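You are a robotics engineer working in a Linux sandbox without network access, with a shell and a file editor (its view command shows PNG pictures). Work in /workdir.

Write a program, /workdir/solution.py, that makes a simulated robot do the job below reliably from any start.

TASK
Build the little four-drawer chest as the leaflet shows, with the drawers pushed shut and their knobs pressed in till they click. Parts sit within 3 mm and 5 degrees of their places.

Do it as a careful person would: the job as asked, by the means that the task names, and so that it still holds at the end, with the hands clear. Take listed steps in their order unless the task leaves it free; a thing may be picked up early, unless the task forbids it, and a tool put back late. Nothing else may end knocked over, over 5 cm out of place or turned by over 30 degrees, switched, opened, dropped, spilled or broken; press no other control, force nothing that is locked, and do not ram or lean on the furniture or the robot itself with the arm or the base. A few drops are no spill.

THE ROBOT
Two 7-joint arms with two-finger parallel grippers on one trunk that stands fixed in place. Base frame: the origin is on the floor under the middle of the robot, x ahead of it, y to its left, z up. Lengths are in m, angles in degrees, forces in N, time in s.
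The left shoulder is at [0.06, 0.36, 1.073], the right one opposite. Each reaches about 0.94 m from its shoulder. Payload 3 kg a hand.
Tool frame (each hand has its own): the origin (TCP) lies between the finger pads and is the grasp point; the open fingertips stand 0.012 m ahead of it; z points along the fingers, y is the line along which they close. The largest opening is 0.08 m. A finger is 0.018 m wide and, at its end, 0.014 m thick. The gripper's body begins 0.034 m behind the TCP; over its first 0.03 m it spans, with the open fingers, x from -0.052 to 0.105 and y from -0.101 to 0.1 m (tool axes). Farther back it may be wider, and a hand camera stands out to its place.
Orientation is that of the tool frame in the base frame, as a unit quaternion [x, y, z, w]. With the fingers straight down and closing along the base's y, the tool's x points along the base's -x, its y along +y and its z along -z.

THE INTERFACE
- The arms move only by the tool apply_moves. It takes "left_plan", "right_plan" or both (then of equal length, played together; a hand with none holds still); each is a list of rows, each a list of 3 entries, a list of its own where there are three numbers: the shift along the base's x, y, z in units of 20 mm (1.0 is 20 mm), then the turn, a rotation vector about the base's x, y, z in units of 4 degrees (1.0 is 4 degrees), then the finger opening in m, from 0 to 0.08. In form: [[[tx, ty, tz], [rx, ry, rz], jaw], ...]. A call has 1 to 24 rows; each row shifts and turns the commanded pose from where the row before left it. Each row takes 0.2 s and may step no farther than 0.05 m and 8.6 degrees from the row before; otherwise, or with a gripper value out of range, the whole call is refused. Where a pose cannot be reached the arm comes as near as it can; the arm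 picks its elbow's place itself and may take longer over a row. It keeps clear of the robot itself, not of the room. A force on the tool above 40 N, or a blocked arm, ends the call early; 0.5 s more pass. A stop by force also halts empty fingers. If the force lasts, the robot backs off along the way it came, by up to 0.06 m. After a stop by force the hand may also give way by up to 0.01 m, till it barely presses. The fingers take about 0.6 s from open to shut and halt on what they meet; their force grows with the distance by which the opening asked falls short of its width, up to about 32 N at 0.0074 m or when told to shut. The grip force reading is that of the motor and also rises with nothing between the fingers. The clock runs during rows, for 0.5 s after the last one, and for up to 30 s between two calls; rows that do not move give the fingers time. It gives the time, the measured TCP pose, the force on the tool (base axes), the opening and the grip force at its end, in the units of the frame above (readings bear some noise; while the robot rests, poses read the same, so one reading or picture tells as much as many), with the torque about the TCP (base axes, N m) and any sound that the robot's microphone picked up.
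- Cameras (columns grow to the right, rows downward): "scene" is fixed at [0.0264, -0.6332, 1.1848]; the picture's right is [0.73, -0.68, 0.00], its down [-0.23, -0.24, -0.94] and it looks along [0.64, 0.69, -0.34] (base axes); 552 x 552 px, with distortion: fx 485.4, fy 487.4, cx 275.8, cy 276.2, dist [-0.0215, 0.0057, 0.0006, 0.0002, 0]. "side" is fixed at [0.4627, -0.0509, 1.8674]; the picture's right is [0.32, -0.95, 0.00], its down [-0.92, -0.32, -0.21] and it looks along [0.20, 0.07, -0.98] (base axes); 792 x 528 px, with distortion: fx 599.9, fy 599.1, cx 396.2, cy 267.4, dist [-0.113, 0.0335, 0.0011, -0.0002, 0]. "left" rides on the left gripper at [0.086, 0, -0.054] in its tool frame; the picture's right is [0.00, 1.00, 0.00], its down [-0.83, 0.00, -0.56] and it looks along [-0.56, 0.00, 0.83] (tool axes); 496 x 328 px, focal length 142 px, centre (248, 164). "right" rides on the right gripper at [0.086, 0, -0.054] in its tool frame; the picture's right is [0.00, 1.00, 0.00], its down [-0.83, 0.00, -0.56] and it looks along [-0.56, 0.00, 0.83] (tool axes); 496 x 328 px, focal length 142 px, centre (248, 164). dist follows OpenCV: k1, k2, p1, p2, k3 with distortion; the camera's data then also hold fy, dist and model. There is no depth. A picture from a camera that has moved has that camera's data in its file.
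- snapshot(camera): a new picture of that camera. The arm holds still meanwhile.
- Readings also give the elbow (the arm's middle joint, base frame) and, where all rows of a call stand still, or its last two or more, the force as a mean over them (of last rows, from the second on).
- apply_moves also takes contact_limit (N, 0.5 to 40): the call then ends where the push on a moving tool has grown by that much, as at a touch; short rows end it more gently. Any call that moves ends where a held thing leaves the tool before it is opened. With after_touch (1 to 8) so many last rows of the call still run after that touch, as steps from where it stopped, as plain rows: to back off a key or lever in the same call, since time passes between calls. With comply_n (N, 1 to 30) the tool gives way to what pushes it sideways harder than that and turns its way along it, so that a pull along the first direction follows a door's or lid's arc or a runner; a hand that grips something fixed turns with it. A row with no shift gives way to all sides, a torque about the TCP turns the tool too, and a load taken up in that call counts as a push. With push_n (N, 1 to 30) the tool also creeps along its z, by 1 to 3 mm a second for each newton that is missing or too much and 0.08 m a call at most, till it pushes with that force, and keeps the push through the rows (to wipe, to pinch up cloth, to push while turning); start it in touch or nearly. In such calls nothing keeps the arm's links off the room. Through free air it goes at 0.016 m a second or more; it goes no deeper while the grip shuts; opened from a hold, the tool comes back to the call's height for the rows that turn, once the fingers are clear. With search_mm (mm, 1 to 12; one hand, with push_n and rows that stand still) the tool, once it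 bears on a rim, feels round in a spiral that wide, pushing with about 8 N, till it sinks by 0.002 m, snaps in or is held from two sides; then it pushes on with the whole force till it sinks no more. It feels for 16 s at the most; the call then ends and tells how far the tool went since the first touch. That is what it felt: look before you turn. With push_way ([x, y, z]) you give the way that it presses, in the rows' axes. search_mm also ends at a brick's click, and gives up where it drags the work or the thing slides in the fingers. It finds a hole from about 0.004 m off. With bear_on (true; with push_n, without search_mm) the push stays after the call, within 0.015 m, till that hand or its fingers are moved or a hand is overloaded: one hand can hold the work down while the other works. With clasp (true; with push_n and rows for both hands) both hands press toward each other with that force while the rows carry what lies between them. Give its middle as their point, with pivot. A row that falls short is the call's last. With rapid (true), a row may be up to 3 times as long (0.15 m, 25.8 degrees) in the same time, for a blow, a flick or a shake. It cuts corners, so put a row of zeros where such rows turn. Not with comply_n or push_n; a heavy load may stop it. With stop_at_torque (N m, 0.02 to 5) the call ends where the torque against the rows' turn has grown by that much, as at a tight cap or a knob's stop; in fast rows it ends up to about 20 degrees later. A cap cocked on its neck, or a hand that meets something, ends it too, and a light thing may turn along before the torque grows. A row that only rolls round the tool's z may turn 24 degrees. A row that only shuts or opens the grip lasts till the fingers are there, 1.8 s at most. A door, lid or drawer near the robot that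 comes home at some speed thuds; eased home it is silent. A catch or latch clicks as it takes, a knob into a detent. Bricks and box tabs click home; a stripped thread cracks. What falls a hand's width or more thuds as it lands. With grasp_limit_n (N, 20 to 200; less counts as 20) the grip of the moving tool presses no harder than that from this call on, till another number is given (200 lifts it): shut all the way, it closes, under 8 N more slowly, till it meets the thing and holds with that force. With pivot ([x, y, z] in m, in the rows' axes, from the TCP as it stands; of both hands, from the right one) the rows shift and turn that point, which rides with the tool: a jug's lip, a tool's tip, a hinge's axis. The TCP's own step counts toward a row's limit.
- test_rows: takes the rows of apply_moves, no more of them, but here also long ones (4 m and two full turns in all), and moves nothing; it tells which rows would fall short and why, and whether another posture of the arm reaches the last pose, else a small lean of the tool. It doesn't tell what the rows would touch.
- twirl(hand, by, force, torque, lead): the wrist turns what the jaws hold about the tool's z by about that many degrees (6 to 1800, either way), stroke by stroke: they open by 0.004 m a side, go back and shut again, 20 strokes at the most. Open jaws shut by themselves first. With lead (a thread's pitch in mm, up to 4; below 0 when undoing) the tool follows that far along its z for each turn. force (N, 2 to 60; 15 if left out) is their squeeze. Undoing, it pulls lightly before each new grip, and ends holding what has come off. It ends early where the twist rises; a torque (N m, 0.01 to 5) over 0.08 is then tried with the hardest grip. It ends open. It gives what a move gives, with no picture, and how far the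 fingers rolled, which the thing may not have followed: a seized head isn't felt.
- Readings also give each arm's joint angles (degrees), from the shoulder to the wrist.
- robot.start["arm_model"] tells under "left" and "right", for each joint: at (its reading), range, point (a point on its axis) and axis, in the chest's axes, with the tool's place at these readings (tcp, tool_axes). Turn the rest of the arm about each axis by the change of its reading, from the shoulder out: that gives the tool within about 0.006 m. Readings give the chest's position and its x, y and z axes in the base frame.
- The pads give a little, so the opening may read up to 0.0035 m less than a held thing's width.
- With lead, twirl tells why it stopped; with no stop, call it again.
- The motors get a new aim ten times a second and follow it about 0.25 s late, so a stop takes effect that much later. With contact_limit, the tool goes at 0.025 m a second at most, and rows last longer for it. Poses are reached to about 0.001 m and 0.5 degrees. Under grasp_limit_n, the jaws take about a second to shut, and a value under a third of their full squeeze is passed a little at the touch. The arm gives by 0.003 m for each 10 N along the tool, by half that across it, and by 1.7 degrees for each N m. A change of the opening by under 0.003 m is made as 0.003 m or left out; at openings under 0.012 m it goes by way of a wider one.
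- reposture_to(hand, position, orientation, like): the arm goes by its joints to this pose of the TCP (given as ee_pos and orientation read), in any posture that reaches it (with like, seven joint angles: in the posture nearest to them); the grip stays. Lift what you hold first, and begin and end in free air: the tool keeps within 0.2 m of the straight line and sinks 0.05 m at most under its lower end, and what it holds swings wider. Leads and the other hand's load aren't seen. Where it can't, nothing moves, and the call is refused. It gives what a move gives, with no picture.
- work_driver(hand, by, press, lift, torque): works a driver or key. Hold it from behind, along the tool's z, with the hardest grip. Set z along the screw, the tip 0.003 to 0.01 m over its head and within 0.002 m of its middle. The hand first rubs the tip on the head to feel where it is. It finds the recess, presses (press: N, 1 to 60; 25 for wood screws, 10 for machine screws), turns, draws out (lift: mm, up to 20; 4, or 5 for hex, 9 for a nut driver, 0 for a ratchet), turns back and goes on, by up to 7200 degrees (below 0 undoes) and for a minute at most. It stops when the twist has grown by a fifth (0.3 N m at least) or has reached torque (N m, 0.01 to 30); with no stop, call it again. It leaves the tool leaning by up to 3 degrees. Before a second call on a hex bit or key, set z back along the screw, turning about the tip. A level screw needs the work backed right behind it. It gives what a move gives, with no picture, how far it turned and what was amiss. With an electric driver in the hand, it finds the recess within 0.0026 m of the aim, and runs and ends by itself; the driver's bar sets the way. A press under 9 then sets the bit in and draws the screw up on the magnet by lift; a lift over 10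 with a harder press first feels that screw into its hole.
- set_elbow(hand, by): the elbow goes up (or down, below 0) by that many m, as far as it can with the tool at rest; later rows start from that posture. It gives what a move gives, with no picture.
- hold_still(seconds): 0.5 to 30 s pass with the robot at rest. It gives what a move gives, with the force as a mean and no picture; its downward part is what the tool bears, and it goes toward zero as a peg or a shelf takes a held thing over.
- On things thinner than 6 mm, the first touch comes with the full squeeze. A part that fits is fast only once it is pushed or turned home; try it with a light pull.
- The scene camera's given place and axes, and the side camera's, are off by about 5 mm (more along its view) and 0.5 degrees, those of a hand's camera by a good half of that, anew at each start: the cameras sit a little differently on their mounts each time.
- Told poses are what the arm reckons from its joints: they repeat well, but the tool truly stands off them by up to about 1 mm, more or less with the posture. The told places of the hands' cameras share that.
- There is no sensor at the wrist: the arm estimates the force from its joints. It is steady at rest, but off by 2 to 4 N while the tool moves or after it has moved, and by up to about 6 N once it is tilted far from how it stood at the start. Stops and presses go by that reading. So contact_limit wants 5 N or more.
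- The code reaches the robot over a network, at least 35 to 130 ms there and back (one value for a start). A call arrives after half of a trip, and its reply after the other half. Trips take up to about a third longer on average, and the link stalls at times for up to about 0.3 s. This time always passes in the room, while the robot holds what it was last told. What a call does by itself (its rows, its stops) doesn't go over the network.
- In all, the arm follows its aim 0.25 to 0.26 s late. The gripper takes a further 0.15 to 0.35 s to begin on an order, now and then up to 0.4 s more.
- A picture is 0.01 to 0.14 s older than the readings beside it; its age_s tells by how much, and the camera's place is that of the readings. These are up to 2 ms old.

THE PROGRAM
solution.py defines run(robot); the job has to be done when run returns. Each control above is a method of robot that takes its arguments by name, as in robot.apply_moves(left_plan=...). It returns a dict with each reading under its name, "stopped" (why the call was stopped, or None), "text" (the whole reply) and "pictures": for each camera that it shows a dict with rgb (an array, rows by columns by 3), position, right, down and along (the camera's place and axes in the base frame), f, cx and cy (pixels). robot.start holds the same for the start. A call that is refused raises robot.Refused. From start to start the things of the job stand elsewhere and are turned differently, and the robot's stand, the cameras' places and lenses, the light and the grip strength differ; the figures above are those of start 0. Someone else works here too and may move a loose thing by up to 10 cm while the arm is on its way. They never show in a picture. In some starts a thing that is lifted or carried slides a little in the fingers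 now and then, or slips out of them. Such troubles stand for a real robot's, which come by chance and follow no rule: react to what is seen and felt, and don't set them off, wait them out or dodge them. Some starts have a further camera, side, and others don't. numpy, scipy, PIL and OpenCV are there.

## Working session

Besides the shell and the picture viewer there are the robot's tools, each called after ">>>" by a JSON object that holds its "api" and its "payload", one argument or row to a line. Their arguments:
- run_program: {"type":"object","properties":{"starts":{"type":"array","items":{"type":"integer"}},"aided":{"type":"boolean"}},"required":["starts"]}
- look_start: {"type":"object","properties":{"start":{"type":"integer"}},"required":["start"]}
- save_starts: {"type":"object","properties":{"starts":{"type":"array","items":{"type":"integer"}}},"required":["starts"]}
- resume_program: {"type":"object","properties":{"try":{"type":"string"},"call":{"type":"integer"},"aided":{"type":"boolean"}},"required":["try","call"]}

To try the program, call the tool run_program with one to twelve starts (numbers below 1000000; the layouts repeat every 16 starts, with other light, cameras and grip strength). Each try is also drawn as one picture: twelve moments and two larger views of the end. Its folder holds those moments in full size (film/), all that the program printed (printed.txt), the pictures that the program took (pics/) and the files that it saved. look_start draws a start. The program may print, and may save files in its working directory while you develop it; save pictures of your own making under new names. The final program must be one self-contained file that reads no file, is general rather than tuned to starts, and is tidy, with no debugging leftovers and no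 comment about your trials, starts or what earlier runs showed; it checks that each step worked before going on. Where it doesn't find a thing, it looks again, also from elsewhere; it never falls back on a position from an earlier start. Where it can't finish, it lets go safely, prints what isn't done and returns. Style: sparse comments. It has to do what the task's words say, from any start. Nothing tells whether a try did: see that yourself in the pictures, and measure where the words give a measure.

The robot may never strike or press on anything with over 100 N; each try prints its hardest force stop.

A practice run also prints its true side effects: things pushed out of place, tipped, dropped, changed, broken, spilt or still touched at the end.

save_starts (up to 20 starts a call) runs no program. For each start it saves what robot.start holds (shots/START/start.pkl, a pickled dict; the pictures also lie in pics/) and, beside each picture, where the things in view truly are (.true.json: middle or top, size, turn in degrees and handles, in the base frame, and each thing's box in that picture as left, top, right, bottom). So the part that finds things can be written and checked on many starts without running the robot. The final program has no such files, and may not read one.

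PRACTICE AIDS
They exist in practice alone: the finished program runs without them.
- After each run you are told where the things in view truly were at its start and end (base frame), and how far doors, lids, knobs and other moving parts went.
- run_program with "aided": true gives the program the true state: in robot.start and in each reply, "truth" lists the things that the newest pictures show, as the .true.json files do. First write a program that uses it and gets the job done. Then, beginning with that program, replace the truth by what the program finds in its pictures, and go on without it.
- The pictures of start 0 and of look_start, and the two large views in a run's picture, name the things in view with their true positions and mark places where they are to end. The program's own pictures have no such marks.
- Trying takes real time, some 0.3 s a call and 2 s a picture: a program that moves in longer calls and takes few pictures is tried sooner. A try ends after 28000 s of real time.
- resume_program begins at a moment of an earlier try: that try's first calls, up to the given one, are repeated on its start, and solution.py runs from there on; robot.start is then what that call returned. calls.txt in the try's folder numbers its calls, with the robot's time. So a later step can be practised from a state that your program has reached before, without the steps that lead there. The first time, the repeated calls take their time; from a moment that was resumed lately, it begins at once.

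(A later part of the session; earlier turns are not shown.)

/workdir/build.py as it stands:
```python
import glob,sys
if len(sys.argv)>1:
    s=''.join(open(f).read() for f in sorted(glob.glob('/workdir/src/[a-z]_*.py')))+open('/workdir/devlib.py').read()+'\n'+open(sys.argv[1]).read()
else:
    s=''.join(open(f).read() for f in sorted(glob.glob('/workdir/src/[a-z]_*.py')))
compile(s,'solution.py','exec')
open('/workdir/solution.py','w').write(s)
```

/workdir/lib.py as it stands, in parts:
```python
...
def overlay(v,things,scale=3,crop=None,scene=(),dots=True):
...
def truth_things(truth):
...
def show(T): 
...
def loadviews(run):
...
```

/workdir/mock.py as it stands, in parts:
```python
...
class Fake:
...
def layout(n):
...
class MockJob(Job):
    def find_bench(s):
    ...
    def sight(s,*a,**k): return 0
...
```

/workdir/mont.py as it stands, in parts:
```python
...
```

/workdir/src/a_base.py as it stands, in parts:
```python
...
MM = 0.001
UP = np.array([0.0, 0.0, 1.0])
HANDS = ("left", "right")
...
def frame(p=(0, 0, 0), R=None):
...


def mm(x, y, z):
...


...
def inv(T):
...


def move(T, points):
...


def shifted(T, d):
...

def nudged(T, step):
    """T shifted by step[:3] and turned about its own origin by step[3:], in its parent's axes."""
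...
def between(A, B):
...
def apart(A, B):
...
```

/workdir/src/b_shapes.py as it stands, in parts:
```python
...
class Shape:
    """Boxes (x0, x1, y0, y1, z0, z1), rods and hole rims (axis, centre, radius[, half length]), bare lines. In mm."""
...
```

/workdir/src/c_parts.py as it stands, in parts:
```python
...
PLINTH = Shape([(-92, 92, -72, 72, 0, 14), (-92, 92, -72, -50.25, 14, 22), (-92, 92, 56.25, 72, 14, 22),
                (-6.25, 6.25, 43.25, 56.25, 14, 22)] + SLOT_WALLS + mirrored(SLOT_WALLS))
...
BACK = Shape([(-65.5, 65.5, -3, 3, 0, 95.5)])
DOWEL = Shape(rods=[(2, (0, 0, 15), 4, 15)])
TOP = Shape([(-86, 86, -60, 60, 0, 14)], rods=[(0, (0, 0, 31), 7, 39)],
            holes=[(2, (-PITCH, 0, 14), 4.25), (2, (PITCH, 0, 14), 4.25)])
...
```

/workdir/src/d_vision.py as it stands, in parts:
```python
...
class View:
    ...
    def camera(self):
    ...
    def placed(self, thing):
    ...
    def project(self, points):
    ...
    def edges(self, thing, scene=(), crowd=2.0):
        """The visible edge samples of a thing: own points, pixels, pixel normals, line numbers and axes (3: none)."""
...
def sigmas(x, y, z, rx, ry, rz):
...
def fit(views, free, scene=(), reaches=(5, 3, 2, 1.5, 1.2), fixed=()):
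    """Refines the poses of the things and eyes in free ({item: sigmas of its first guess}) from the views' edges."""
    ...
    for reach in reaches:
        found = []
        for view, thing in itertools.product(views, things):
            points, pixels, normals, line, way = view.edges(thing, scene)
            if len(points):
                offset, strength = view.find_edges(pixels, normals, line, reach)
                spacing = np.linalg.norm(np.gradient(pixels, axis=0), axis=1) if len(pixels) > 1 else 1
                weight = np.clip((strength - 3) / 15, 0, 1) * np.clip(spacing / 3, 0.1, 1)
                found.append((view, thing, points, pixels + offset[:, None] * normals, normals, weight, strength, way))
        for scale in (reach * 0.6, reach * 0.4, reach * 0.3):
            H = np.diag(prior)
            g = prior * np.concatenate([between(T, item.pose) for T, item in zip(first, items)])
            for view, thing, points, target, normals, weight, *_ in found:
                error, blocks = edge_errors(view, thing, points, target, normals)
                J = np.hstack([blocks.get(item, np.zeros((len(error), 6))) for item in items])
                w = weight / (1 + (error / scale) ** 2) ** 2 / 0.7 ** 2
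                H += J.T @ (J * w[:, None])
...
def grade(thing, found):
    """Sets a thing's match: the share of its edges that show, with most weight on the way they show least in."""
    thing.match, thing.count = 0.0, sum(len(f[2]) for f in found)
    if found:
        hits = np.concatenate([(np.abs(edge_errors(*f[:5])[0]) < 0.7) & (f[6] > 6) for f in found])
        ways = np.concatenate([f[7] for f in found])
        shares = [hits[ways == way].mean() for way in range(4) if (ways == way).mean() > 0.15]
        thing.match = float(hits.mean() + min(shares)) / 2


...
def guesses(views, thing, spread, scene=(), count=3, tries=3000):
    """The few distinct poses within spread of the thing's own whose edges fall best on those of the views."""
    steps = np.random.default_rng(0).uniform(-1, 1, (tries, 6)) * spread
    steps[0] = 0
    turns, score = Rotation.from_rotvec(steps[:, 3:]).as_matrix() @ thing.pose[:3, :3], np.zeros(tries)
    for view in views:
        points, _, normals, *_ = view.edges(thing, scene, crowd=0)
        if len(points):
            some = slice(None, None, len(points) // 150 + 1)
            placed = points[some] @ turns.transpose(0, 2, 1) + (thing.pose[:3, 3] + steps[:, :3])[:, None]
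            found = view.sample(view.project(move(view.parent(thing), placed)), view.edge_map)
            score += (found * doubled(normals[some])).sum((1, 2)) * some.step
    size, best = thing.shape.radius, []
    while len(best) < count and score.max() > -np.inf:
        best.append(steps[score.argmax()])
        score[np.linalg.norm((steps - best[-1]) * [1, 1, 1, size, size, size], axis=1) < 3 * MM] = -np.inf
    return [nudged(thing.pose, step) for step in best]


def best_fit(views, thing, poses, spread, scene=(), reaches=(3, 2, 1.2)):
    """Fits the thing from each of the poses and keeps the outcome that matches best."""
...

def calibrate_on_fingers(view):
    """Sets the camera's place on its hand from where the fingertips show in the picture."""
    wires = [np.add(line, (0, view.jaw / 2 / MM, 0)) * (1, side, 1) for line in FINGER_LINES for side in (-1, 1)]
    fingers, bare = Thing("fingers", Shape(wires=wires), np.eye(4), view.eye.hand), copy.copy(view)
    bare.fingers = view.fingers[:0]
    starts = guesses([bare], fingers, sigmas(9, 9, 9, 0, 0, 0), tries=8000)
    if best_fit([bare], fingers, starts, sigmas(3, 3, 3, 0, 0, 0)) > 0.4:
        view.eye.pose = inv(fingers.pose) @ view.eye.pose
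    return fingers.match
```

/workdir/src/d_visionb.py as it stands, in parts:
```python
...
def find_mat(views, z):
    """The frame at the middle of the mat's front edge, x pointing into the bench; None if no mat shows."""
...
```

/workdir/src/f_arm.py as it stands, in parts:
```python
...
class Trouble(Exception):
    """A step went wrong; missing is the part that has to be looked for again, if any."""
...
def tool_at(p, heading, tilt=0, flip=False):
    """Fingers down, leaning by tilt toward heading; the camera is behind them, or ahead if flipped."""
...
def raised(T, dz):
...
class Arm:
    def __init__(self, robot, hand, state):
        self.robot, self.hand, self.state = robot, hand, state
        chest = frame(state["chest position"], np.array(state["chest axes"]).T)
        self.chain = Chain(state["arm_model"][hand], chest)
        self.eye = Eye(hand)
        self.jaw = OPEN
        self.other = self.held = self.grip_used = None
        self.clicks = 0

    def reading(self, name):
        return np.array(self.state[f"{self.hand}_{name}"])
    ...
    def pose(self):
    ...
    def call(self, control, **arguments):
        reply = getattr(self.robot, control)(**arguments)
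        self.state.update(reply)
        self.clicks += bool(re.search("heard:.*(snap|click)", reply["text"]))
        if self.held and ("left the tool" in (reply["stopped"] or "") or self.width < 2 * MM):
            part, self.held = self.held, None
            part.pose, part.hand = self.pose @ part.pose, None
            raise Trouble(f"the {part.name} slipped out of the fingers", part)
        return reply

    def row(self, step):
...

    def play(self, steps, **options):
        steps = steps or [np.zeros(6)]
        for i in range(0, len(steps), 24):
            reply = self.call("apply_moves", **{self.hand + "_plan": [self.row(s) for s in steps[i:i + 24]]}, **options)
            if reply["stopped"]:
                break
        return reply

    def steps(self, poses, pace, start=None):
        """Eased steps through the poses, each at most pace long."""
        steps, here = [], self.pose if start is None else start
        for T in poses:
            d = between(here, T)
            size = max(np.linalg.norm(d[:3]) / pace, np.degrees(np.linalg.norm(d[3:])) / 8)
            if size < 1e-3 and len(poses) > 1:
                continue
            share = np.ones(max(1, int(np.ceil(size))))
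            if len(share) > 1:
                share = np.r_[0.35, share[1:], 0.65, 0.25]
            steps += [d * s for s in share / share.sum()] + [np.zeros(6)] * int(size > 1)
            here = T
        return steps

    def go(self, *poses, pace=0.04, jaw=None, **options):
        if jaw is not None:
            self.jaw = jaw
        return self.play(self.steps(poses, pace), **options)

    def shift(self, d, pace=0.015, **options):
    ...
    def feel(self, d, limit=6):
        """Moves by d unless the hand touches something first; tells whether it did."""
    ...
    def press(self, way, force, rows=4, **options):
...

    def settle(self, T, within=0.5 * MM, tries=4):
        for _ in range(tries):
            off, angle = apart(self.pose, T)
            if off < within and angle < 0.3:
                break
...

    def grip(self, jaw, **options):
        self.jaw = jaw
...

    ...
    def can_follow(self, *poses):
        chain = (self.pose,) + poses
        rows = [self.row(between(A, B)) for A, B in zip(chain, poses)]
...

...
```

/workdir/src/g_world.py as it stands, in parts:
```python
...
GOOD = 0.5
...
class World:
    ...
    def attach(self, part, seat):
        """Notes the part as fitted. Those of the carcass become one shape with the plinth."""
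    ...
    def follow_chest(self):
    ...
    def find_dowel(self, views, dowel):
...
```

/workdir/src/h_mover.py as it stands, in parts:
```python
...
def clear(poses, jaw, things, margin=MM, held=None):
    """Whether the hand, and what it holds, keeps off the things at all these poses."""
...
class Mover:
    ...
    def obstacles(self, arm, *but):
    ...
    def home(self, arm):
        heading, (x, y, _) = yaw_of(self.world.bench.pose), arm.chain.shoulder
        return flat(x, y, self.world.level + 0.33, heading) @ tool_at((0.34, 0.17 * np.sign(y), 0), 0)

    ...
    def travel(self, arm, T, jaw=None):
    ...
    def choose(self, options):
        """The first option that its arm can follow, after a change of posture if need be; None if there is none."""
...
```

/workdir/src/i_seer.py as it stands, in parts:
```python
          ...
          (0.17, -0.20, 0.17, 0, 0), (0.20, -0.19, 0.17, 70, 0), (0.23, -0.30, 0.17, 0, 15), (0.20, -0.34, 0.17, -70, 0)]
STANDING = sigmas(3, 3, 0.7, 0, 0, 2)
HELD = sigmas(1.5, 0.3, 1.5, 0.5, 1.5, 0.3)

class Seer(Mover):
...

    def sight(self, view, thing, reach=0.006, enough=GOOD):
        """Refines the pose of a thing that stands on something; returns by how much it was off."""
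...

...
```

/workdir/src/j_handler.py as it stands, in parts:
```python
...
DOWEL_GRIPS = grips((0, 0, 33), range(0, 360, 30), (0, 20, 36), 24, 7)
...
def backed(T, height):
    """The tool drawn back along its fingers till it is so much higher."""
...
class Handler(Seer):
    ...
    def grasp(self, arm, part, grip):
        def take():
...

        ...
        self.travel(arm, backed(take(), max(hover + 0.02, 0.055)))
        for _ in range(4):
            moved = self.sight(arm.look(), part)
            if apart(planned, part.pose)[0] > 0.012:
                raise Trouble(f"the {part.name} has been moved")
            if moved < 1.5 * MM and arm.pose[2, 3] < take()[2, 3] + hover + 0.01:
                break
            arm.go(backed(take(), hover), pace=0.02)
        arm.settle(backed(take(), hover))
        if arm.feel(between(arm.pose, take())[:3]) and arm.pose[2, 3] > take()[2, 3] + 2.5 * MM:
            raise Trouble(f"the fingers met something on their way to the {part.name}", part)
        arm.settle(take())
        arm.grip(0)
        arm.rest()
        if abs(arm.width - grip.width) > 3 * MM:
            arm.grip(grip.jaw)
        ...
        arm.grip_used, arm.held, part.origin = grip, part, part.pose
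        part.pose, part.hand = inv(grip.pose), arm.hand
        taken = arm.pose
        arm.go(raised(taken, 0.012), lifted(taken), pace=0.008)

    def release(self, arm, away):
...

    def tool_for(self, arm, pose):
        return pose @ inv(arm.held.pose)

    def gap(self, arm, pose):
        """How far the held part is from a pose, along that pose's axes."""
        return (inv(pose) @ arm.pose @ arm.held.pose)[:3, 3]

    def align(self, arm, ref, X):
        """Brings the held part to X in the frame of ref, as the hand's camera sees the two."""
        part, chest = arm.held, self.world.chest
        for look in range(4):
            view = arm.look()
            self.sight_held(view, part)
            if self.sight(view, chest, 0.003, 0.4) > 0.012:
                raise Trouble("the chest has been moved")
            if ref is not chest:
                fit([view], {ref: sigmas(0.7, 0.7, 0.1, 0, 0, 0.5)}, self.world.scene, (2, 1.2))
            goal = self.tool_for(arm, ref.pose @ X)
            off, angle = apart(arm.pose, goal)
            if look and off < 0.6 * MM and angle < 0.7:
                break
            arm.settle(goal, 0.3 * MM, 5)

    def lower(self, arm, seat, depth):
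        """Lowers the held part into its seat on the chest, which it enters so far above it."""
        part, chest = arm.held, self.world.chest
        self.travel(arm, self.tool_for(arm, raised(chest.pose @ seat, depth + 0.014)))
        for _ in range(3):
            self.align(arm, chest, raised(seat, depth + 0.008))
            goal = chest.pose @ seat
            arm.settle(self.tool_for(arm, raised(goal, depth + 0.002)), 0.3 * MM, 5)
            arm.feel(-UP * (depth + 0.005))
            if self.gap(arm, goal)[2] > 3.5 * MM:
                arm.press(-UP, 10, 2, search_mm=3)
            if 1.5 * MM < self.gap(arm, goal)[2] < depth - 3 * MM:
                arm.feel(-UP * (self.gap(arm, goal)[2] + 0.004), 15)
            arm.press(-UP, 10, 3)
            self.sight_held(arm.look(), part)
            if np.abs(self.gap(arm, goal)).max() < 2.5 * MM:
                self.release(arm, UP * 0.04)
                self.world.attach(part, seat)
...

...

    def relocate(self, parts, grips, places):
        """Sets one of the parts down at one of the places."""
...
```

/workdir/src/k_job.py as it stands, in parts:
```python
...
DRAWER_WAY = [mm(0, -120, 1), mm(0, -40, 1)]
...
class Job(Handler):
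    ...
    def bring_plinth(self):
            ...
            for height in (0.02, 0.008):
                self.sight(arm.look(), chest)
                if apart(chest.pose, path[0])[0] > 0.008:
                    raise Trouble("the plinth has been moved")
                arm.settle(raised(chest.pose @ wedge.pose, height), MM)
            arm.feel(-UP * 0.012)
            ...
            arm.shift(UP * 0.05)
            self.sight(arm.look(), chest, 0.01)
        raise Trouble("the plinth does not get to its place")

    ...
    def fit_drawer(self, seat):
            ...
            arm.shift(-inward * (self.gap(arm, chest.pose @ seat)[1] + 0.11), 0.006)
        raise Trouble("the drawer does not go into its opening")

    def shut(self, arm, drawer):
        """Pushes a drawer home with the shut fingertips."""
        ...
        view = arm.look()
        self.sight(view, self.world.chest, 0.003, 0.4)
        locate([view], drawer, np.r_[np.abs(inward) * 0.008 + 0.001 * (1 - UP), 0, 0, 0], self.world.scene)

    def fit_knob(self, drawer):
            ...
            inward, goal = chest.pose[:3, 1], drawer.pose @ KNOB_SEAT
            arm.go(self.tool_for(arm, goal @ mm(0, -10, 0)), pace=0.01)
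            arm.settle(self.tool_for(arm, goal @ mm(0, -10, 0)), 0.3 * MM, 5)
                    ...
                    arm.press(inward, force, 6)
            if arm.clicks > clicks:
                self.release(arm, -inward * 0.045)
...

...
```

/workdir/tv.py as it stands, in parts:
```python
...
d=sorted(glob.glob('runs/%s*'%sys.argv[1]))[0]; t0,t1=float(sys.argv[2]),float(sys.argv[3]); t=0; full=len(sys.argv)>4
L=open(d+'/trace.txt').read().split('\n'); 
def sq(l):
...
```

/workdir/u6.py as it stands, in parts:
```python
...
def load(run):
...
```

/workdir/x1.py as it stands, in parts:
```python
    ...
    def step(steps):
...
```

View /tmp/a.png

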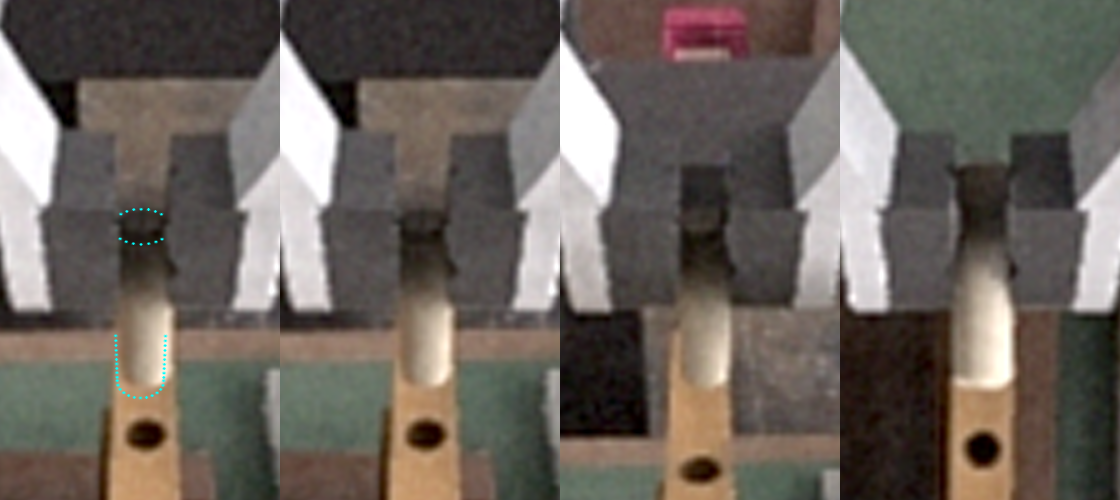

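```bash
cd /workdir; cat > ed.py <<'E'
def sub(f,a,b,n=1):
    p='/workdir/src/'+f+'.py' if '.' not in f else f; s=open(p).read()
    assert s.count(a)>=1,('missing',f,a[:60]); assert n!=1 or s.count(a)==1,('multi',f,a[:60])
    open(p,'w').write(s.replace(a,b))
def cut(f,a,b,new):
    """replace from the start of a up to (not including) b"""
    p='/workdir/src/'+f+'.py' if '.' not in f else f; s=open(p).read()
    assert s.count(a)==1,('start',f,a,s.count(a)); i=s.index(a); j=s.index(b,i+1) if b else len(s)
    open(p,'w').write(s[:i]+new+s[j:])
E
python3 - <<'E'
from ed import *
# arm: aim tracking
sub('f_arm',"        self.clicks = 0\n","        self.clicks = 0\n        self.aim = self.pose\n")
sub('f_arm',"""        self.state.update(reply)
""","""        self.state.update(reply)
        off, angle = apart(self.aim, self.pose)
        if reply["stopped"] or "push_n" in arguments or off > 1.3 * MM or angle > 0.7:
            self.aim = self.pose
""")
cut('f_arm',"    def play(self","    def steps(self",'''    def play(self, steps, **options):
        steps, start = steps or [np.zeros(6)], self.aim
        for i in range(0, len(steps), 24):
            self.aim = functools.reduce(nudged, steps[i:i + 24], self.aim)
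            reply = self.call("apply_moves", **{self.hand + "_plan": [self.row(s) for s in steps[i:i + 24]]}, **options)
            if reply["stopped"]:
                break
        if apart(start, self.aim)[0] > 0.03:
            self.aim = nudged(self.aim, between(self.aim, self.pose) / 2)
        return reply

''')
sub('f_arm','''    def steps(self, poses, pace, start=None):
        """Eased steps through the poses, each at most pace long."""
        steps, here = [], self.pose if start is None else start''','''    def steps(self, poses, pace):
        """Eased steps through the poses, each at most pace long."""
        steps, here = [], self.aim''')
sub('f_arm',"        return self.play(self.steps(poses, pace), **options)\n","""        for way in (poses, poses[-1:]):
            reply = self.play(self.steps(way, pace), **options)
            off, angle = apart(self.pose, poses[-1])
            if reply["stopped"] or off > 0.01 or off < 1.3 * MM and angle < 0.7:
                break
        return reply
""")
cut('f_arm',"    def settle(self","    def grip(self","")
sub('f_arm',"chain = (self.pose,) + poses","chain = (self.aim,) + poses")
sub('h_mover',"tool_at((0.34, 0.17 * np.sign(y), 0), 0)","tool_at((0.3, 0.03 * np.sign(y), 0.02), 0)")
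# vision: per-line caps
sub('d_vision',"""                found.append((view, thing, points, pixels + offset[:, None] * normals, normals, weight, strength, way))""",
"""                weight /= 1 + 0.13 * np.bincount(line, weight)[line]  # the samples of a line share part of their error
                target, worth = pixels + offset[:, None] * normals, np.bincount(line)[line] ** -0.5
                found.append((view, thing, points, target, normals, weight, strength, way, worth))""")
sub('d_vision',"""        ways = np.concatenate([f[7] for f in found])
        shares = [hits[ways == way].mean() for way in range(4) if (ways == way).mean() > 0.15]
        thing.match = float(hits.mean() + min(shares)) / 2""","""        ways, worth = (np.concatenate([f[i] for f in found]) for i in (7, 8))
        shown, whole = np.bincount(ways, hits * worth), np.bincount(ways, worth)
        telling = whole > 0.08 * whole.sum()
        thing.match = float(shown.sum() / whole.sum() + (shown[telling] / whole[telling]).min()) / 2""")
sub('d_vision',"""        points, _, normals, *_ = view.edges(thing, scene, crowd=0)
        if len(points):
            some = slice(None, None, len(points) // 150 + 1)
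""","""        points, _, normals, line, _ = view.edges(thing, scene, crowd=0)
        if len(points):
            worth = np.cumsum(np.bincount(line)[line] ** -0.5)
            some = np.searchsorted(worth, np.linspace(0, worth[-1], 150))
""")
sub('d_vision',".sum((1, 2)) * some.step",".sum((1, 2)) * worth[-1]")
sub('d_vision','''def calibrate_on_fingers''','''def refine(view, thing, near, spreads, scene):
    """Fits the thing where it is thought to be; a pose within one of the spreads has to match clearly better."""
    before = thing.pose
    outcomes = [(best_fit([view], thing, [before], near, scene), 0, thing.pose)]
    for spread in spreads:
        if max(match for match, *_ in outcomes) < 0.85:
            thing.pose = before
            starts = guesses([view], thing, spread, scene)
            outcomes.append((best_fit([view], thing, starts, near, scene), 0.05 + 0.05 * len(outcomes), thing.pose))
    thing.match, _, thing.pose = max(outcomes, key=lambda o: o[0] - o[1])
    return thing.match


def calibrate_on_fingers''')
sub('i_seer',"STANDING = sigmas(3, 3, 0.7, 0, 0, 2)\nHELD = sigmas(1.5, 0.3, 1.5, 0.5, 1.5, 0.3)","STANDING = sigmas(1.5, 1.5, 0.5, 0, 0, 1.5)\nHELD = sigmas(1.2, 0.3, 1.2, 0.3, 0.8, 0.3)")
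cut('i_seer',"    def sight(self",None,'''    def sight(self, view, thing, enough=GOOD):
        """Refines the pose of a thing that stands on something; returns by how much it was off."""
        before = thing.pose
        spreads = [np.r_[size, size, 0, 0, 0, min(0.5 * size / thing.shape.radius, 0.3)] for size in (0.007, 0.025)]
        if refine(view, thing, STANDING, spreads, self.world.scene) < enough:
            thing.pose = before
            raise Trouble(f"the {thing.name} is not where it was", thing)
        self.world.follow_chest()
        return np.linalg.norm(thing.pose[:3, 3] - before[:3, 3])

    def sight_held(self, view, part):
        """Measures how the part lies between the fingers, where it may have slid."""
        before = part.pose
        if refine(view, part, HELD, [sigmas(9, 0, 9, 0, 2, 0)], self.world.scene) < 0.4:
            part.pose = before
''')
cut('j_handler',"        for _ in range(4):\n            moved = self.sight","        arm.grip(0)",'''        for _ in range(4):
            moved = self.sight(arm.look(), part)
            if apart(planned, part.pose)[0] > 0.012:
                raise Trouble(f"the {part.name} has been moved")
            if moved < 1.5 * MM and arm.pose[2, 3] < take()[2, 3] + hover + 0.01:
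                break
            arm.go(backed(take(), hover), pace=0.02)
        if arm.feel(between(arm.aim, take())[:3]) and arm.pose[2, 3] > take()[2, 3] + 2.5 * MM:
            raise Trouble(f"the fingers met something on their way to the {part.name}", part)
''')
sub('j_handler',"""        part.pose, part.hand = inv(grip.pose), arm.hand
        taken = arm.pose""","""        offset = (inv(arm.pose) @ take())[:3, 3] * (1, 0, 1)
        part.pose, part.hand = shifted(inv(grip.pose), offset), arm.hand
        taken = arm.aim""")
cut('j_handler',"    def tool_for(self","    def relocate(self",'''    def tool_for(self, arm, pose):
        return pose @ inv(arm.held.pose)

    def short(self, arm, pose, way):
        """How far the held part still has to go along the way to get to a pose."""
        return between(arm.pose @ arm.held.pose, pose)[:3] @ way

    def advance(self, arm, pose, limit=6):
        """Moves the held part to a pose, by the hand's true lean, unless it touches something first."""
        reached = frame(arm.aim[:3, 3], arm.pose[:3, :3]) @ arm.held.pose
        return arm.feel(between(reached, pose)[:3], limit)

    def observe(self, arm, ref):
        """Measures the held part and the chest in one picture."""
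        view, chest = arm.look(), self.world.chest
        self.sight_held(view, arm.held)
        if self.sight(view, chest, 0.4) > 0.012:
            raise Trouble("the chest has been moved")
        if ref is not chest:
            fit([view], {ref: sigmas(0.7, 0.7, 0.1, 0, 0, 0.5)}, self.world.scene, (2, 1.2))

    def align(self, arm, ref, X):
        """Brings the held part to X in the frame of ref, as the hand's camera sees the two."""
        for look in range(4):
            self.observe(arm, ref)
            goal = self.tool_for(arm, ref.pose @ X)
            off, angle = apart(arm.aim, goal)
            if look and off < MM and angle < 0.4:
                break
            arm.go(goal, pace=0.008)

    def lower(self, arm, seat, depth):
        """Lowers the held part into its seat on the chest, which it enters so far above it."""
        part, chest = arm.held, self.world.chest
        self.travel(arm, self.tool_for(arm, raised(chest.pose @ seat, depth + 0.018)))
        for _ in range(4):
            self.align(arm, chest, raised(seat, depth + 0.01))
            goal = chest.pose @ seat
            if not self.advance(arm, raised(goal, depth + 0.002)):
                self.advance(arm, raised(goal, -0.008))
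            arm.press(-UP, 10, 3)
            blocked = self.short(arm, goal, -UP) - depth
            if abs(blocked) < 2 * MM:
                arm.press(-UP, 10, 2, search_mm=3)
            if 2 * MM < self.short(arm, goal, -UP) < depth - 5 * MM:
                arm.feel(-UP * (self.short(arm, goal, -UP) + 0.004), 15)
                arm.press(-UP, 10, 3)
            self.observe(arm, chest)
            if apart(arm.pose @ part.pose, chest.pose @ seat)[0] < 3 * MM:
                self.release(arm, UP * 0.04)
                self.world.attach(part, seat)
                return
            arm.shift(UP * (depth + 0.012 - self.short(arm, goal, -UP)), 0.006)
        raise Trouble(f"the {part.name} does not go into its seat")

    def set_down(self, arm, pose):
        part = arm.held
        self.travel(arm, self.tool_for(arm, raised(pose, 0.018)))
        self.sight_held(arm.look(), part)
        arm.go(self.tool_for(arm, raised(pose, 0.01)), pace=0.008)
        arm.feel(-UP * 0.018, 5)
        self.release(arm, UP * 0.04)
        part.pose = pose
        self.sight(arm.look(), part)

''')
sub('k_job',"arm.settle(raised(chest.pose @ wedge.pose, height), MM)","arm.go(raised(chest.pose @ wedge.pose, height), pace=0.02)")
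sub('k_job',"self.sight(arm.look(), chest, 0.01)","self.sight(arm.look(), chest)")
sub('k_job',"self.sight(view, self.world.chest, 0.003, 0.4)","self.sight(view, self.world.chest, 0.4)")
cut('k_job',"        for _ in range(3):\n            self.align(arm, chest, seat @","        raise Trouble(\"the drawer does not go",'''        for _ in range(4):
            self.align(arm, chest, seat @ mm(0, -106, 1))
            inward, goal = chest.pose[:3, 1], chest.pose @ seat
            if self.advance(arm, goal @ mm(0, -96, 1)) or self.advance(arm, goal @ DRAWER_WAY[1]):
                if self.short(arm, goal, inward) > 0.088:
                    arm.press(inward, 8, 2, search_mm=3)
                if self.short(arm, goal, inward) < 0.09:
                    arm.feel(inward * (self.short(arm, goal, inward) - 0.04), 10)
            if self.short(arm, goal, inward) < 0.046:
                self.release(arm, -inward * 0.035)
                world.attach(drawer, seat)
                return self.shut(arm, drawer)
            arm.shift(inward * (self.short(arm, goal, inward) - 0.112), 0.006)
''')
cut('k_job',"            arm.go(self.tool_for(arm, goal @ mm(0, -10, 0))","            if arm.clicks > clicks",'''            if not self.advance(arm, goal @ mm(0, -11, 0)):
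                self.advance(arm, goal @ mm(0, 3, 0))
            if arm.clicks == clicks and self.short(arm, goal, inward) > 4.5 * MM:
                arm.press(inward, 10, 2, search_mm=3)
            for force in (12, 17, 23):
                if arm.clicks == clicks and self.short(arm, goal, inward) < 4.5 * MM:
                    arm.press(inward, force, 6)
''')
sub('c_parts',"DOWEL = Shape(rods=[(2, (0, 0, 15), 4, 15)])","DOWEL = Shape(rods=[(2, (0, 0, 15), 4, 14.3)])")
E
cat > x0.py <<'E'
import time, traceback
def note(x):
    with open('trace.txt','a') as f: f.write('# %s\n'%x)
_attempt=Job.attempt
def _att(self,step,*a):
    note('# '+step.__name__)
    _attempt(self,step,*a)
    print('%s%.0f'%(step.__name__[4:7],self.arms[0].state['time_s']),end=' ')
Job.attempt=_att
_T=Trouble.__init__
def _t(self,m,*a): _T(self,m,*a); note('TROUBLE '+m)
Trouble.__init__=_t
def _event(job,kind,view,thing,before):
    W=job.world
    e=dict(kind=kind,n=view.n,i=W.parts.index(thing),before=before,after=thing.pose,match=thing.match,eye=view.eye.pose,rack=W.rack.pose,board=W.board.pose,
           parts=[(p.pose,p.hand,p.fitted,p.seat) for p in W.parts],truth=view.truth,t=job.arms[0].state['time_s'])
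    with open('events.pkl','ab') as f: pickle.dump(e,f)
def _err(view,thing):
    if not view.truth: return ''
    c=move(view.placed(thing),(PLINTH if thing.name=='plinth' else thing.shape).middle)
    d=min((np.array(t['centre'])-c for t in view.truth if 'centre' in t and (thing.name.split()[0] in t['name'])),key=np.linalg.norm,default=np.ones(3))
    return ' TRUE%s'%np.round(d*1e3,1)
_sight=Seer.sight
def _s(self,view,thing,*a,**k):
    b=thing.pose
    try: d=_sight(self,view,thing,*a,**k)
    finally:
        note('sight v%d %s m%.2f %s%s'%(view.n,thing.name,thing.match,show(thing.pose),_err(view,thing))); _event(self,'sight',view,thing,b)
    return d
Seer.sight=_s
_sh=Seer.sight_held
def _s2(self,view,part):
    b=part.pose; _sh(self,view,part); arm=self.arms[HANDS.index(part.hand)]
    note('held v%d %s m%.2f off %s%s'%(view.n,part.name,part.match,show(arm.grip_used.pose@part.pose),_err(view,part))); _event(self,'held',view,part,b)
Seer.sight_held=_s2
_V2=View.__init__; _N=[0]; _TRUTH=[None]
def _num(self,*a,**k):
    _V2(self,*a,**k); self.n=_N[0]; _N[0]+=1; self.truth=_TRUTH[0]
View.__init__=_num
_run=run
def run(robot):
    class Spy:
        def __getattr__(s,k): return getattr(robot,k)
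        def snapshot(s,**k):
            r=robot.snapshot(**k); _TRUTH[0]=r.get('truth'); return r
    try: _run(Spy())
    except Exception: print(traceback.format_exc()[-900:])
E
python3 build.py x0.py; grep -n "settle\|\.gap(" src/*
```

```text
(no output)
```

>>> {"api": "run_program", "payload": {
  "starts": [0],
  "aided": true
}}

```text
start 0: the program ran to its end; ended at 251 s after 173 calls; force stops 0; side effects: none; picture: runs/023_start0/film.png
truly, at the start (base frame, m): chest plinth middle [0.708, 0.043, 0.751], turned 106.0 degrees; left side panel middle [0.637, 0.421, 0.801], turned -92.0 degrees; right side panel middle [0.632, 0.297, 0.801], turned -92.0 degrees; middle panel middle [0.632, 0.359, 0.801], turned -92.0 degrees; back panel middle [0.641, 0.218, 0.797], turned -2.0 degrees; dowel middle [0.738, 0.23, 0.764], turned -51.0 degrees; dowel middle [0.643, 0.185, 0.764], turned 33.0 degrees; chest top middle [0.83, 0.371, 0.768], turned 32.0 degrees; small drawer middle [0.782, -0.121, 0.771], turned -90.0 degrees; small drawer middle [0.782, -0.194, 0.771], turned -90.0 degrees; small drawer middle [0.782, -0.267, 0.771], turned -90.0 degrees; small drawer middle [0.782, -0.34, 0.771], turned -90.0 degrees; drawer knob middle [0.656, -0.12, 0.758], turned -90.0 degrees; drawer knob middle [0.656, -0.193, 0.758], turned -90.0 degrees; drawer knob middle [0.656, -0.266, 0.758], turned -90.0 degrees; drawer knob middle [0.656, -0.339, 0.758], turned -90.0 degrees
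truly, at the end (base frame, m): chest plinth middle [0.682, 0.063, 0.751], turned -91.0 degrees; left side panel middle [0.686, 0.127, 0.806], turned -91.0 degrees; right side panel middle [0.684, -0.001, 0.806], turned -91.0 degrees; middle panel middle [0.679, 0.063, 0.806], turned -91.0 degrees; back panel middle [0.729, 0.062, 0.81], turned -91.0 degrees; dowel middle [0.738, 0.23, 0.764], turned -51.0 degrees; dowel middle [0.683, 0.13, 0.859], turned -44.0 degrees; chest top middle [0.83, 0.371, 0.768], turned 32.0 degrees; small drawer middle [0.782, -0.121, 0.771], turned -90.0 degrees; small drawer middle [0.782, -0.194, 0.771], turned -90.0 degrees; small drawer middle [0.782, -0.267, 0.771], turned -90.0 degrees; small drawer middle [0.782, -0.34, 0.771], turned -90.0 degrees; drawer knob middle [0.656, -0.12, 0.758], turned -90.0 degrees; drawer knob middle [0.656, -0.193, 0.758], turned -90.0 degrees; drawer knob middle [0.656, -0.266, 0.758], turned -90.0 degrees; drawer knob middle [0.656, -0.339, 0.758], turned -90.0 degrees
g_p104 pan133 pan159 pan187 pan215 dow243 trouble: no way to fit the dowel
trouble: no way to fit the dowel
trouble: no way to fit the dowel
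trouble: no way to fit the dowel
trouble: no way to fit the dowel
Not finished: no way to fit the dowel - not fitted: dowel, top, drawer, drawer, drawer, drawer, knob, knob, knob, knob
```

```bash
cd /workdir; python3 tv.py 023 104 260 | cut -c1-150
```

```text
# sight v17 plinth m0.64 [682.2 63.4 738.9] r[0 -0 -90.5] TRUE[-0.2 -0.4 1.1]
# # fit_panel
# sight v18 left m0.87 [638 423.1 747.9] r[-92.3] TRUE[-0.9 0.9 1.1]
# sight v19 left m0.92 [638.4 422.6 747.8] r[-92.5] TRUE[-1.2 1.4 1.2]
112.7 l n8 {cl: 6} [638.7 422.2 838.1] r[-180 0 177.9] F[1.8 -0.2 -3.3] w320 
# held v20 left m0.84 off [-0 -0.8 -0.1] r[0.1 0 -0.1] TRUE[-1 0.5 0.9]
# sight v20 plinth m0.91 [682.6 62.7 738.8] r[-91.2] TRUE[-0.6 0.3 1.2]
# held v21 left m0.82 off [-0 -0.9 0] r[0.2 0.1 -0.1] TRUE[-0.1 0.2 0.9]
# sight v21 plinth m0.90 [682.3 62.7 738.7] r[-91.3] TRUE[-0.3 0.3 1.3]
126.0 l n2 {cl: 6} [688 130.1 853] r[-180 -0.1 179] F[1.3 1.3 -2.4] w122 
127.4 l n4 {cl: 6} [688.1 129.6 843] r[180 0 179] F[2.5 -0.6 -1.2] w122 TOUCH4
128.6 l n3 {push_n: 10} [688.3 129.8 842.9] r[-179.9 0.2 179] F[1.6 -0.9 10.1] w122 
# held v22 left m0.80 off [-0 -0.7 0.1] r[0.2 0.1 -0.1] TRUE[-1 0.6 0.8]
# sight v22 plinth m0.84 [682.6 62.4 738.6] r[-91.1] TRUE[-0.6 0.6 1.4]
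# # fit_panel
# sight v23 right m0.89 [633 293.3 747.8] r[-92.4] TRUE[-1.1 0.7 1.2]
# sight v24 right m0.92 [632.7 293 747.7] r[-92.5] TRUE[-0.8 1 1.3]
139.1 l n8 {cl: 6} [632.8 293.7 838.3] r[-179.8 -0.2 177.4] F[2.6 -1.4 0.6] w320 
# held v25 right m0.85 off [-0 -0.4 -0] r[0.1 0 -0] TRUE[-0.1 0.3 1.4]
# sight v25 plinth m0.80 [683.2 62.7 738.6] r[-91.2] TRUE[-1.2 0.3 1.4]
# held v26 right m0.88 off [0 -0.7 0.1] r[0.1 0 -0] TRUE[-0.7 0.6 0.8]
# sight v26 plinth m0.79 [683.5 62.6 738.9] r[-91.1] TRUE[-1.5 0.4 1.1]
153.1 l n2 {cl: 6} [685.5 -3.8 852.8] r[-179.9 0.1 178.5] F[1.3 -0.2 -1.8] w122 
154.2 l n4 {cl: 6} [685.1 -4.4 849.2] r[-179.9 0.1 178.6] F[0 -0.6 -2.3] w122 TOUCH3
155.4 l n3 {push_n: 10} [686.1 -4.4 842.8] r[180 0.1 178.7] F[-4.3 1.3 9.1] w122 
# held v27 right m0.80 off [-0 -0.3 0.2] r[0.2 0.1 -0.1] TRUE[-0.8 0.7 1]
# sight v27 plinth m0.73 [683.7 62.5 738.9] r[-90.9] TRUE[-0.7 0.5 1.1]
# # fit_panel
# sight v28 middle m0.89 [632.2 358.6 747.8] r[-92.2] TRUE[-0.2 0.4 1.2]
# sight v29 middle m0.81 [631.9 358.4 747.7] r[-92.2] TRUE[0.1 0.6 1.3]
165.8 l n8 {cl: 6} [632.1 358.5 837.3] r[179.8 -0 177.8] F[0.7 0.2 0.3] w320 
# held v30 middle m0.82 off [0 -0.2 0] r[0.2 0 -0] TRUE[-0.2 0.4 0.9]
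# sight v30 plinth m0.79 [683.8 62.4 738.9] r[-91.1] TRUE[-0.8 0.6 1.1]
# held v31 middle m0.74 off [0 -0.4 0.2] r[0.2 0 -0] TRUE[0.2 0.8 1.7]
# sight v31 plinth m0.79 [683.8 62.4 738.8] r[-91.1] TRUE[-0.8 0.6 1.2]
179.1 l n2 {cl: 6} [680.6 62.8 852.2] r[180 0.1 179] F[2.7 -0.1 -1] w122 
180.2 l n4 {cl: 6} [680.4 62.6 850] r[180 0.1 179] F[1.7 -0.3 -0.9] w122 TOUCH3
181.3 l n3 {push_n: 10} [680.4 62.4 849.9] r[-180 -0.1 179] F[-2.6 0.8 9.5] w122 
183.5 l n2 {push_n: 10, search_mm: 3} [678.9 63.4 842.5] r[-179.4 -0.1 179] F[1.5 -0.5 -1.5] w122 the left tool went since the first touch: [-0.0016, 
# held v32 middle m0.75 off [0 -0.1 0.3] r[0.3 0 -0.1] TRUE[-0.8 0.3 1.1]
# sight v32 plinth m0.71 [683.2 62.5 739] r[-91] TRUE[-1.2 0.5 1]
# # fit_panel
# sight v33 back m0.97 [641.1 218.4 747.9] r[-2.3] TRUE[-0.1 -0.4 1.3]
# sight v34 back m0.79 [640.7 218 747.9] r[-2.5] TRUE[0.3 0 1.4]
193.2 l n7 {cl: 6} [607.1 219.5 835.6] r[-179.9 0 177.8] F[1.2 0.3 1.5] w221 
# held v35 back m1.00 off [-0.3 -0 0.1] r[0.1 0.3 -0] TRUE[-1 0.7 0.5]
# sight v35 plinth m0.92 [683 62.2 739] r[-91] TRUE[-1 0.8 1]
# held v36 back m1.00 off [-0.2 -0 0.2] r[0.1 0.3 -0.1] TRUE[-0.6 0.7 0.3]
# sight v36 plinth m0.86 [682.8 62.5 738.8] r[-91] TRUE[-0.8 0.5 1.2]
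204.6 l n2 {cl: 6} [731 95.5 946.2] r[180 0.3 88.8] F[2.3 0.2 -1.2] w061 
209.6 l n22 {cl: 6} [730.6 95.7 848.6] r[179.9 0.2 88.8] F[-0.6 -0.2 0.8] w061 TOUCH22
210.7 l n3 {push_n: 10} [731.1 95.5 848.6] r[179.9 0.2 88.8] F[-2.5 0.5 9.5] w061 
# held v37 back m0.99 off [-0.3 -0.1 0.3] r[0.1 0.2 -0.1] TRUE[-0.7 0.7 0.9]
# sight v37 plinth m0.75 [682.7 62.1 739.2] r[-91.4] TRUE[-0.7 0.9 0.8]
# # fit_dowel
# sight v38 dowel m0.90 [643.1 182.5 747.1] r[-0 -0 -12.9] TRUE[-0.1 2.5 1.9]
# sight v39 dowel m0.81 [642.3 182.6 747.2] r[-0 -0 -12.9] TRUE[0.7 2.4 1.8]
221.5 l n4 {cl: 6} [642.2 183.3 779.7] r[-179.9 20.1 77.1] F[1.4 -1.7 -1.7] w250 
# held v40 dowel m0.85 off [-0 -0.6 0.1] r[0 -0 -0] TRUE[1.3 0.8 1.8]
# sight v40 plinth m0.75 [682.9 62.5 738.7] r[-91] TRUE[-0.9 0.5 1.3]
# held v41 dowel m0.93 off [-0.1 1.6 1.7] r[0.6 -0 -0] TRUE[0.3 0.7 -0.3]
# sight v41 plinth m0.75 [682.5 62.4 738.7] r[-91.1] TRUE[-0.5 0.6 1.3]
# held v42 dowel m1.00 off [-0.2 1.8 1.7] r[0.6 -0 -0] TRUE[-0.6 0.6 0.3]
# sight v42 plinth m0.76 [682.7 62.3 738.8] r[-91.1] TRUE[-0.7 0.7 1.2]
234.9 l n2 {cl: 6} [682.6 130.1 889.4] r[179.9 20.7 -1.2] F[1.3 -0.9 0.7] w067 
235.9 l n5 {cl: 6} [682.5 129.8 888] r[179.9 20.7 -1.2] F[1.8 -0.3 0.4] w067 TOUCH2
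237.1 l n3 {push_n: 10} [682.8 129.8 888.2] r[179.8 20.6 -1.3] F[-2.7 -1 10.6] w067 
239.4 l n2 {push_n: 10, search_mm: 3} [681.6 129.8 875.2] r[179.8 19.6 -1.3] F[0.7 -0.4 0.9] w067 the left tool went since the first touch: [-0.0013, 
# held v43 dowel m1.00 off [-0.2 1.7 1.8] r[0.7 -0 -0] TRUE[-0.9 0.6 -0]
# sight v43 plinth m0.77 [682.4 62.2 739] r[-91] TRUE[-0.4 0.8 1]
# # fit_dowel
# TROUBLE no way to fit the dowel
# TROUBLE no way to fit the dowel
# TROUBLE no way to fit the dowel
# TROUBLE no way to fit the dowel
# TROUBLE no way to fit the dowel
246.4 l n8 [644.3 129.9 1059] r[179.8 19.6 -1.3] F[0.4 -0.4 -2.4] w237 
250.9 l repos n0 {hand: left} [359.8 389.6 1089] r[-179.9 0 179.7] F[1.2 -1.3 -1.7] w237 
```

```bash
cd /workdir; python3 - <<'E'
from ed import *
sub('x0.py',"def _t(self,m,*a): _T(self,m,*a); note('TROUBLE '+m)","""def _t(self,m,*a):
    _T(self,m,*a); note('TROUBLE '+m); job=_JOB[0]; W=job.world
    e=dict(msg=m,state={k:v for k,v in job.arms[0].state.items() if k!='pictures'},bench=W.bench.pose,leaflet=(W.leaflet.shape.boxes,W.leaflet.pose),rack=W.rack.pose,board=W.board.pose,
           parts=[(p.pose,p.hand,p.fitted,p.seat) for p in W.parts],station=job.station,steadying=job.steadying and job.steadying.hand,eyes=[a.eye.pose for a in job.arms],jaws=[a.jaw for a in job.arms],nviews=_N[0])
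    with open('troubles.pkl','ab') as f: pickle.dump(e,f)
_JOB=[None]; _J=Job.__init__
def _j(self,r): _J(self,r); _JOB[0]=self
Job.__init__=_j""")
E
cat >> lib.py <<'E'
def loadall(f):
    out=[]
    with open(f,'rb') as fh:
        while 1:
            try: out.append(pickle.load(fh))
            except EOFError: return out
def rundir(r): return sorted(glob.glob('/workdir/runs/%s*'%r))[0]
def setworld(W,e):
    W.rack.pose,W.board.pose=e['rack'],e['board']
    if 'bench' in e:
        W.bench.pose=e['bench']; W.leaflet.shape=Shape(e['leaflet'][0].reshape(-1,6)/MM,step=12); W.leaflet.pose=e['leaflet'][1]
    for p,(pose,hand,fitted,seat) in zip(W.parts,e['parts']):
        if fitted: W.attach(p,seat)
        p.pose,p.hand=pose,hand
    return W
E
cat > m1.py <<'E'
from mock import *
E=loadall(rundir('023')+'/events.pkl')[-1]
f=Fake(0); j=MockJob(f); j.n=0; j.find_bench(); j.world.leaflet.pose=j.world.bench.pose; W=setworld(j.world,E)
for d in W.dowels: print(d.hand, show(d.pose))
d=[d for d in W.dowels if not d.hand][0]
print(show(inv(W.rack.pose)@d.pose))
for g in DOWEL_GRIPS:
    T=d.pose@g.pose
    print([t.name[:5] for t in W.obstacles() if not clear([T],g.jaw,[t])],end=' ')
E
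python3 m1.py
```

```text
left [12.3  -0.21 28.72] r[-159.34    0.04   90.01]
None [ 752.   -302.2   747.21] r[0. 0. 0.]
[621.87  61.25   8.3 ] r[ 0.   -0.   92.31]
['drawe', 'drawe'] ['drawe', 'drawe'] ['drawe', 'drawe'] ['drawe', 'drawe'] ['drawe', 'drawe'] ['drawe', 'drawe'] ['drawe', 'drawe'] ['drawe', 'drawe'] ['drawe', 'drawe'] ['drawe', 'drawe'] ['drawe', 'drawe'] ['drawe', 'drawe'] ['drawe', 'drawe'] ['drawe', 'drawe'] ['drawe', 'drawe'] ['drawe', 'drawe'] ['drawe', 'drawe'] ['drawe', 'drawe'] ['drawe', 'drawe'] ['drawe', 'drawe'] ['drawe', 'drawe', 'drawe'] ['drawe', 'drawe', 'drawe'] ['drawe', 'drawe'] ['drawe', 'drawe'] ['drawe', 'drawe'] ['drawe', 'drawe', 'knob'] ['drawe', 'drawe'] ['drawe', 'drawe'] ['drawe', 'drawe'] ['drawe', 'drawe'] ['drawe', 'drawe'] ['drawe', 'drawe', 'drawe'] ['drawe', 'drawe', 'drawe'] ['drawe', 'drawe', 'drawe'] ['drawe', 'drawe'] ['drawe', 'drawe', 'knob'] 
```

```bash
cd /workdir; cat > w2.py <<'E'
from lib import *
import sys
r=rundir(sys.argv[1]); V,eyes=loadviews(r); E=loadall(r+'/events.pkl')[0]; n=E['n']
V=V[4:15]
for h in eyes: eyes[h].pose=[v for v in loadviews(r)[0] if v.eye.hand==h][-1].then
W=setworld(World(),E); W.bench.pose=find_mat(V,E['rack'][2,3])
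print([show(d.pose) for d in W.dowels]); 
for d in W.dowels: d.pose=None
true=[t for t in truth_things(E['truth']) if t.shape is DOWEL]; print([show(t.pose) for t in true])
ims=[]
for t in true:
    row=[]
    for v in sorted(V,key=lambda v:np.linalg.norm(v.camera[:3,3]-t.pose[:3,3]))[:6]:
        u,w=v.project(move(t.pose,(0,0,0.015))); u,w=int(np.clip(u,20,470)),int(np.clip(w,20,300))
        row.append(overlay(v,[],5,(u-20,u+20,w-20,w+20)))
    ims.append(np.hstack(row))
    d=W.dowels[0]; W.choose(V,d,[t.pose],sigmas(9,9,0,0,0,0),0); print('true match',d.match,d.count,show(d.pose)); d.pose=None
cv2.imwrite('/tmp/a.png',np.vstack(ims))
old=W.choose
def ch(views,thing,poses,*a):
    for p in poses: old(views,thing,[p],a[0],0); print('  cand',show(p),round(thing.match,2),thing.count)
    return old(views,thing,poses,*a)
W.choose=ch
for d in W.dowels: W.find_dowel(V,d)
E
python3 w2.py 023
```

```text
['[644.26 187.2  747.21] r[ 0.  0. -0.]', '[ 752.   -302.2   747.21] r[0. 0. 0.]']
['[738. 230. 749.] r[  0.   0. -51.]', '[643. 185. 749.] r[ 0.  0. 33.]']
true match 0.7517362525897225 92 [737.82 230.59 749.  ] r[  0.  -0. -51.]
true match 0.4625116040653395 28 [642.71 184.25 749.  ] r[ 0.  0. 33.]
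  cand [644.62 187.36 747.21] r[0. 0. 0.] 0.49 45
  cand [ 887.41 -420.33  738.21] r[0. 0. 0.] 0.4 153
  cand [ 899.43 -434.31  738.21] r[0. 0. 0.] 0.39 156
  cand [ 887.41 -420.33  738.21] r[0. 0. 0.] 0.4 153
  cand [ 899.43 -434.31  738.21] r[0. 0. 0.] 0.39 156
  cand [ 753.26 -304.5   747.21] r[0. 0. 0.] 0.49 57
```

View /tmp/a.png

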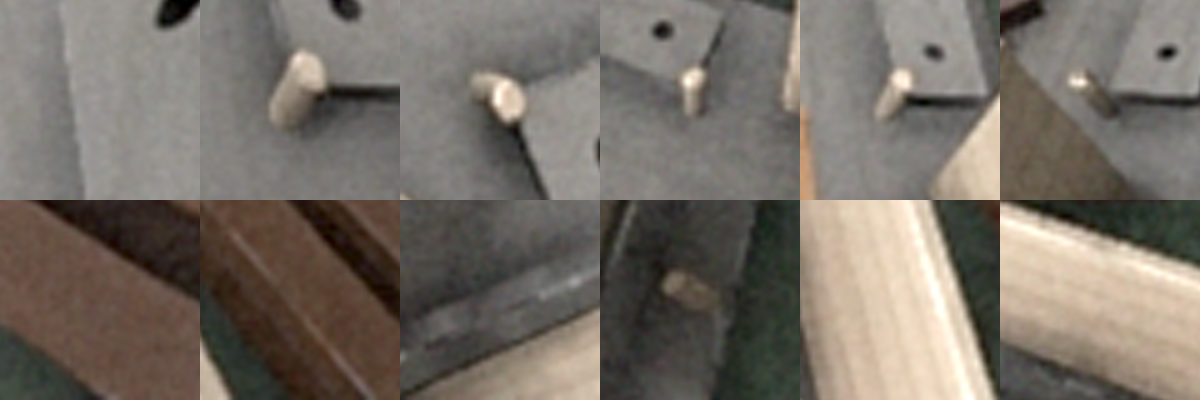

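```bash
cd /workdir; cat > m1.py <<'E'
from mock import *
for n in range(16):
    f=Fake(n); j=MockJob(f); j.n=n; j.find_bench(); W=j.world; L=layout(n)
    print(n,[np.round((inv(W.rack.pose)@t.pose)[:3,3]*1e3).astype(int).tolist() for t in L[DOWEL]],'top',np.round((inv(W.rack.pose)@L[TOP][0].pose)[:3,3]*1e3).astype(int).tolist())
E
python3 m1.py; ls shots | wc -l
```

```text
0 [[91, 27, 9], [139, -67, 9]] top [-54, 114, 9]
1 [[84, -16, 9], [337, -114, 0]] top [-38, 80, 9]
2 [[159, -64, 0], [186, -44, 0]] top [-15, 95, 9]
3 [[81, 15, 9], [170, -46, 0]] top [-46, 63, 9]
4 [[227, -78, 0], [133, 34, 9]] top [-38, 81, 9]
5 [[258, -71, 0], [233, -60, 0]] top [-49, 117, 9]
6 [[159, 102, 0], [80, 21, 9]] top [-52, 104, 9]
7 [[166, 12, 0], [127, -76, 9]] top [-1, 110, 9]
8 [[144, 10, 9], [247, -75, 0]] top [-26, 91, 9]
9 [[118, 16, 9], [290, -74, 0]] top [-24, 88, 9]
10 [[159, -92, 0], [99, 13, 9]] top [21, 103, 9]
11 [[216, -46, 0]] top [-9, 92, 9]
12 [[165, 118, 0]] top [-31, 110, 9]
13 [[277, -72, 0], [246, -76, 0]] top [-40, 79, 9]
14 [[180, -82, 0], [168, -54, 0]] top [-29, 69, 9]
15 [[284, -64, 0], [229, -67, 0]] top [-39, 80, 9]
32
```

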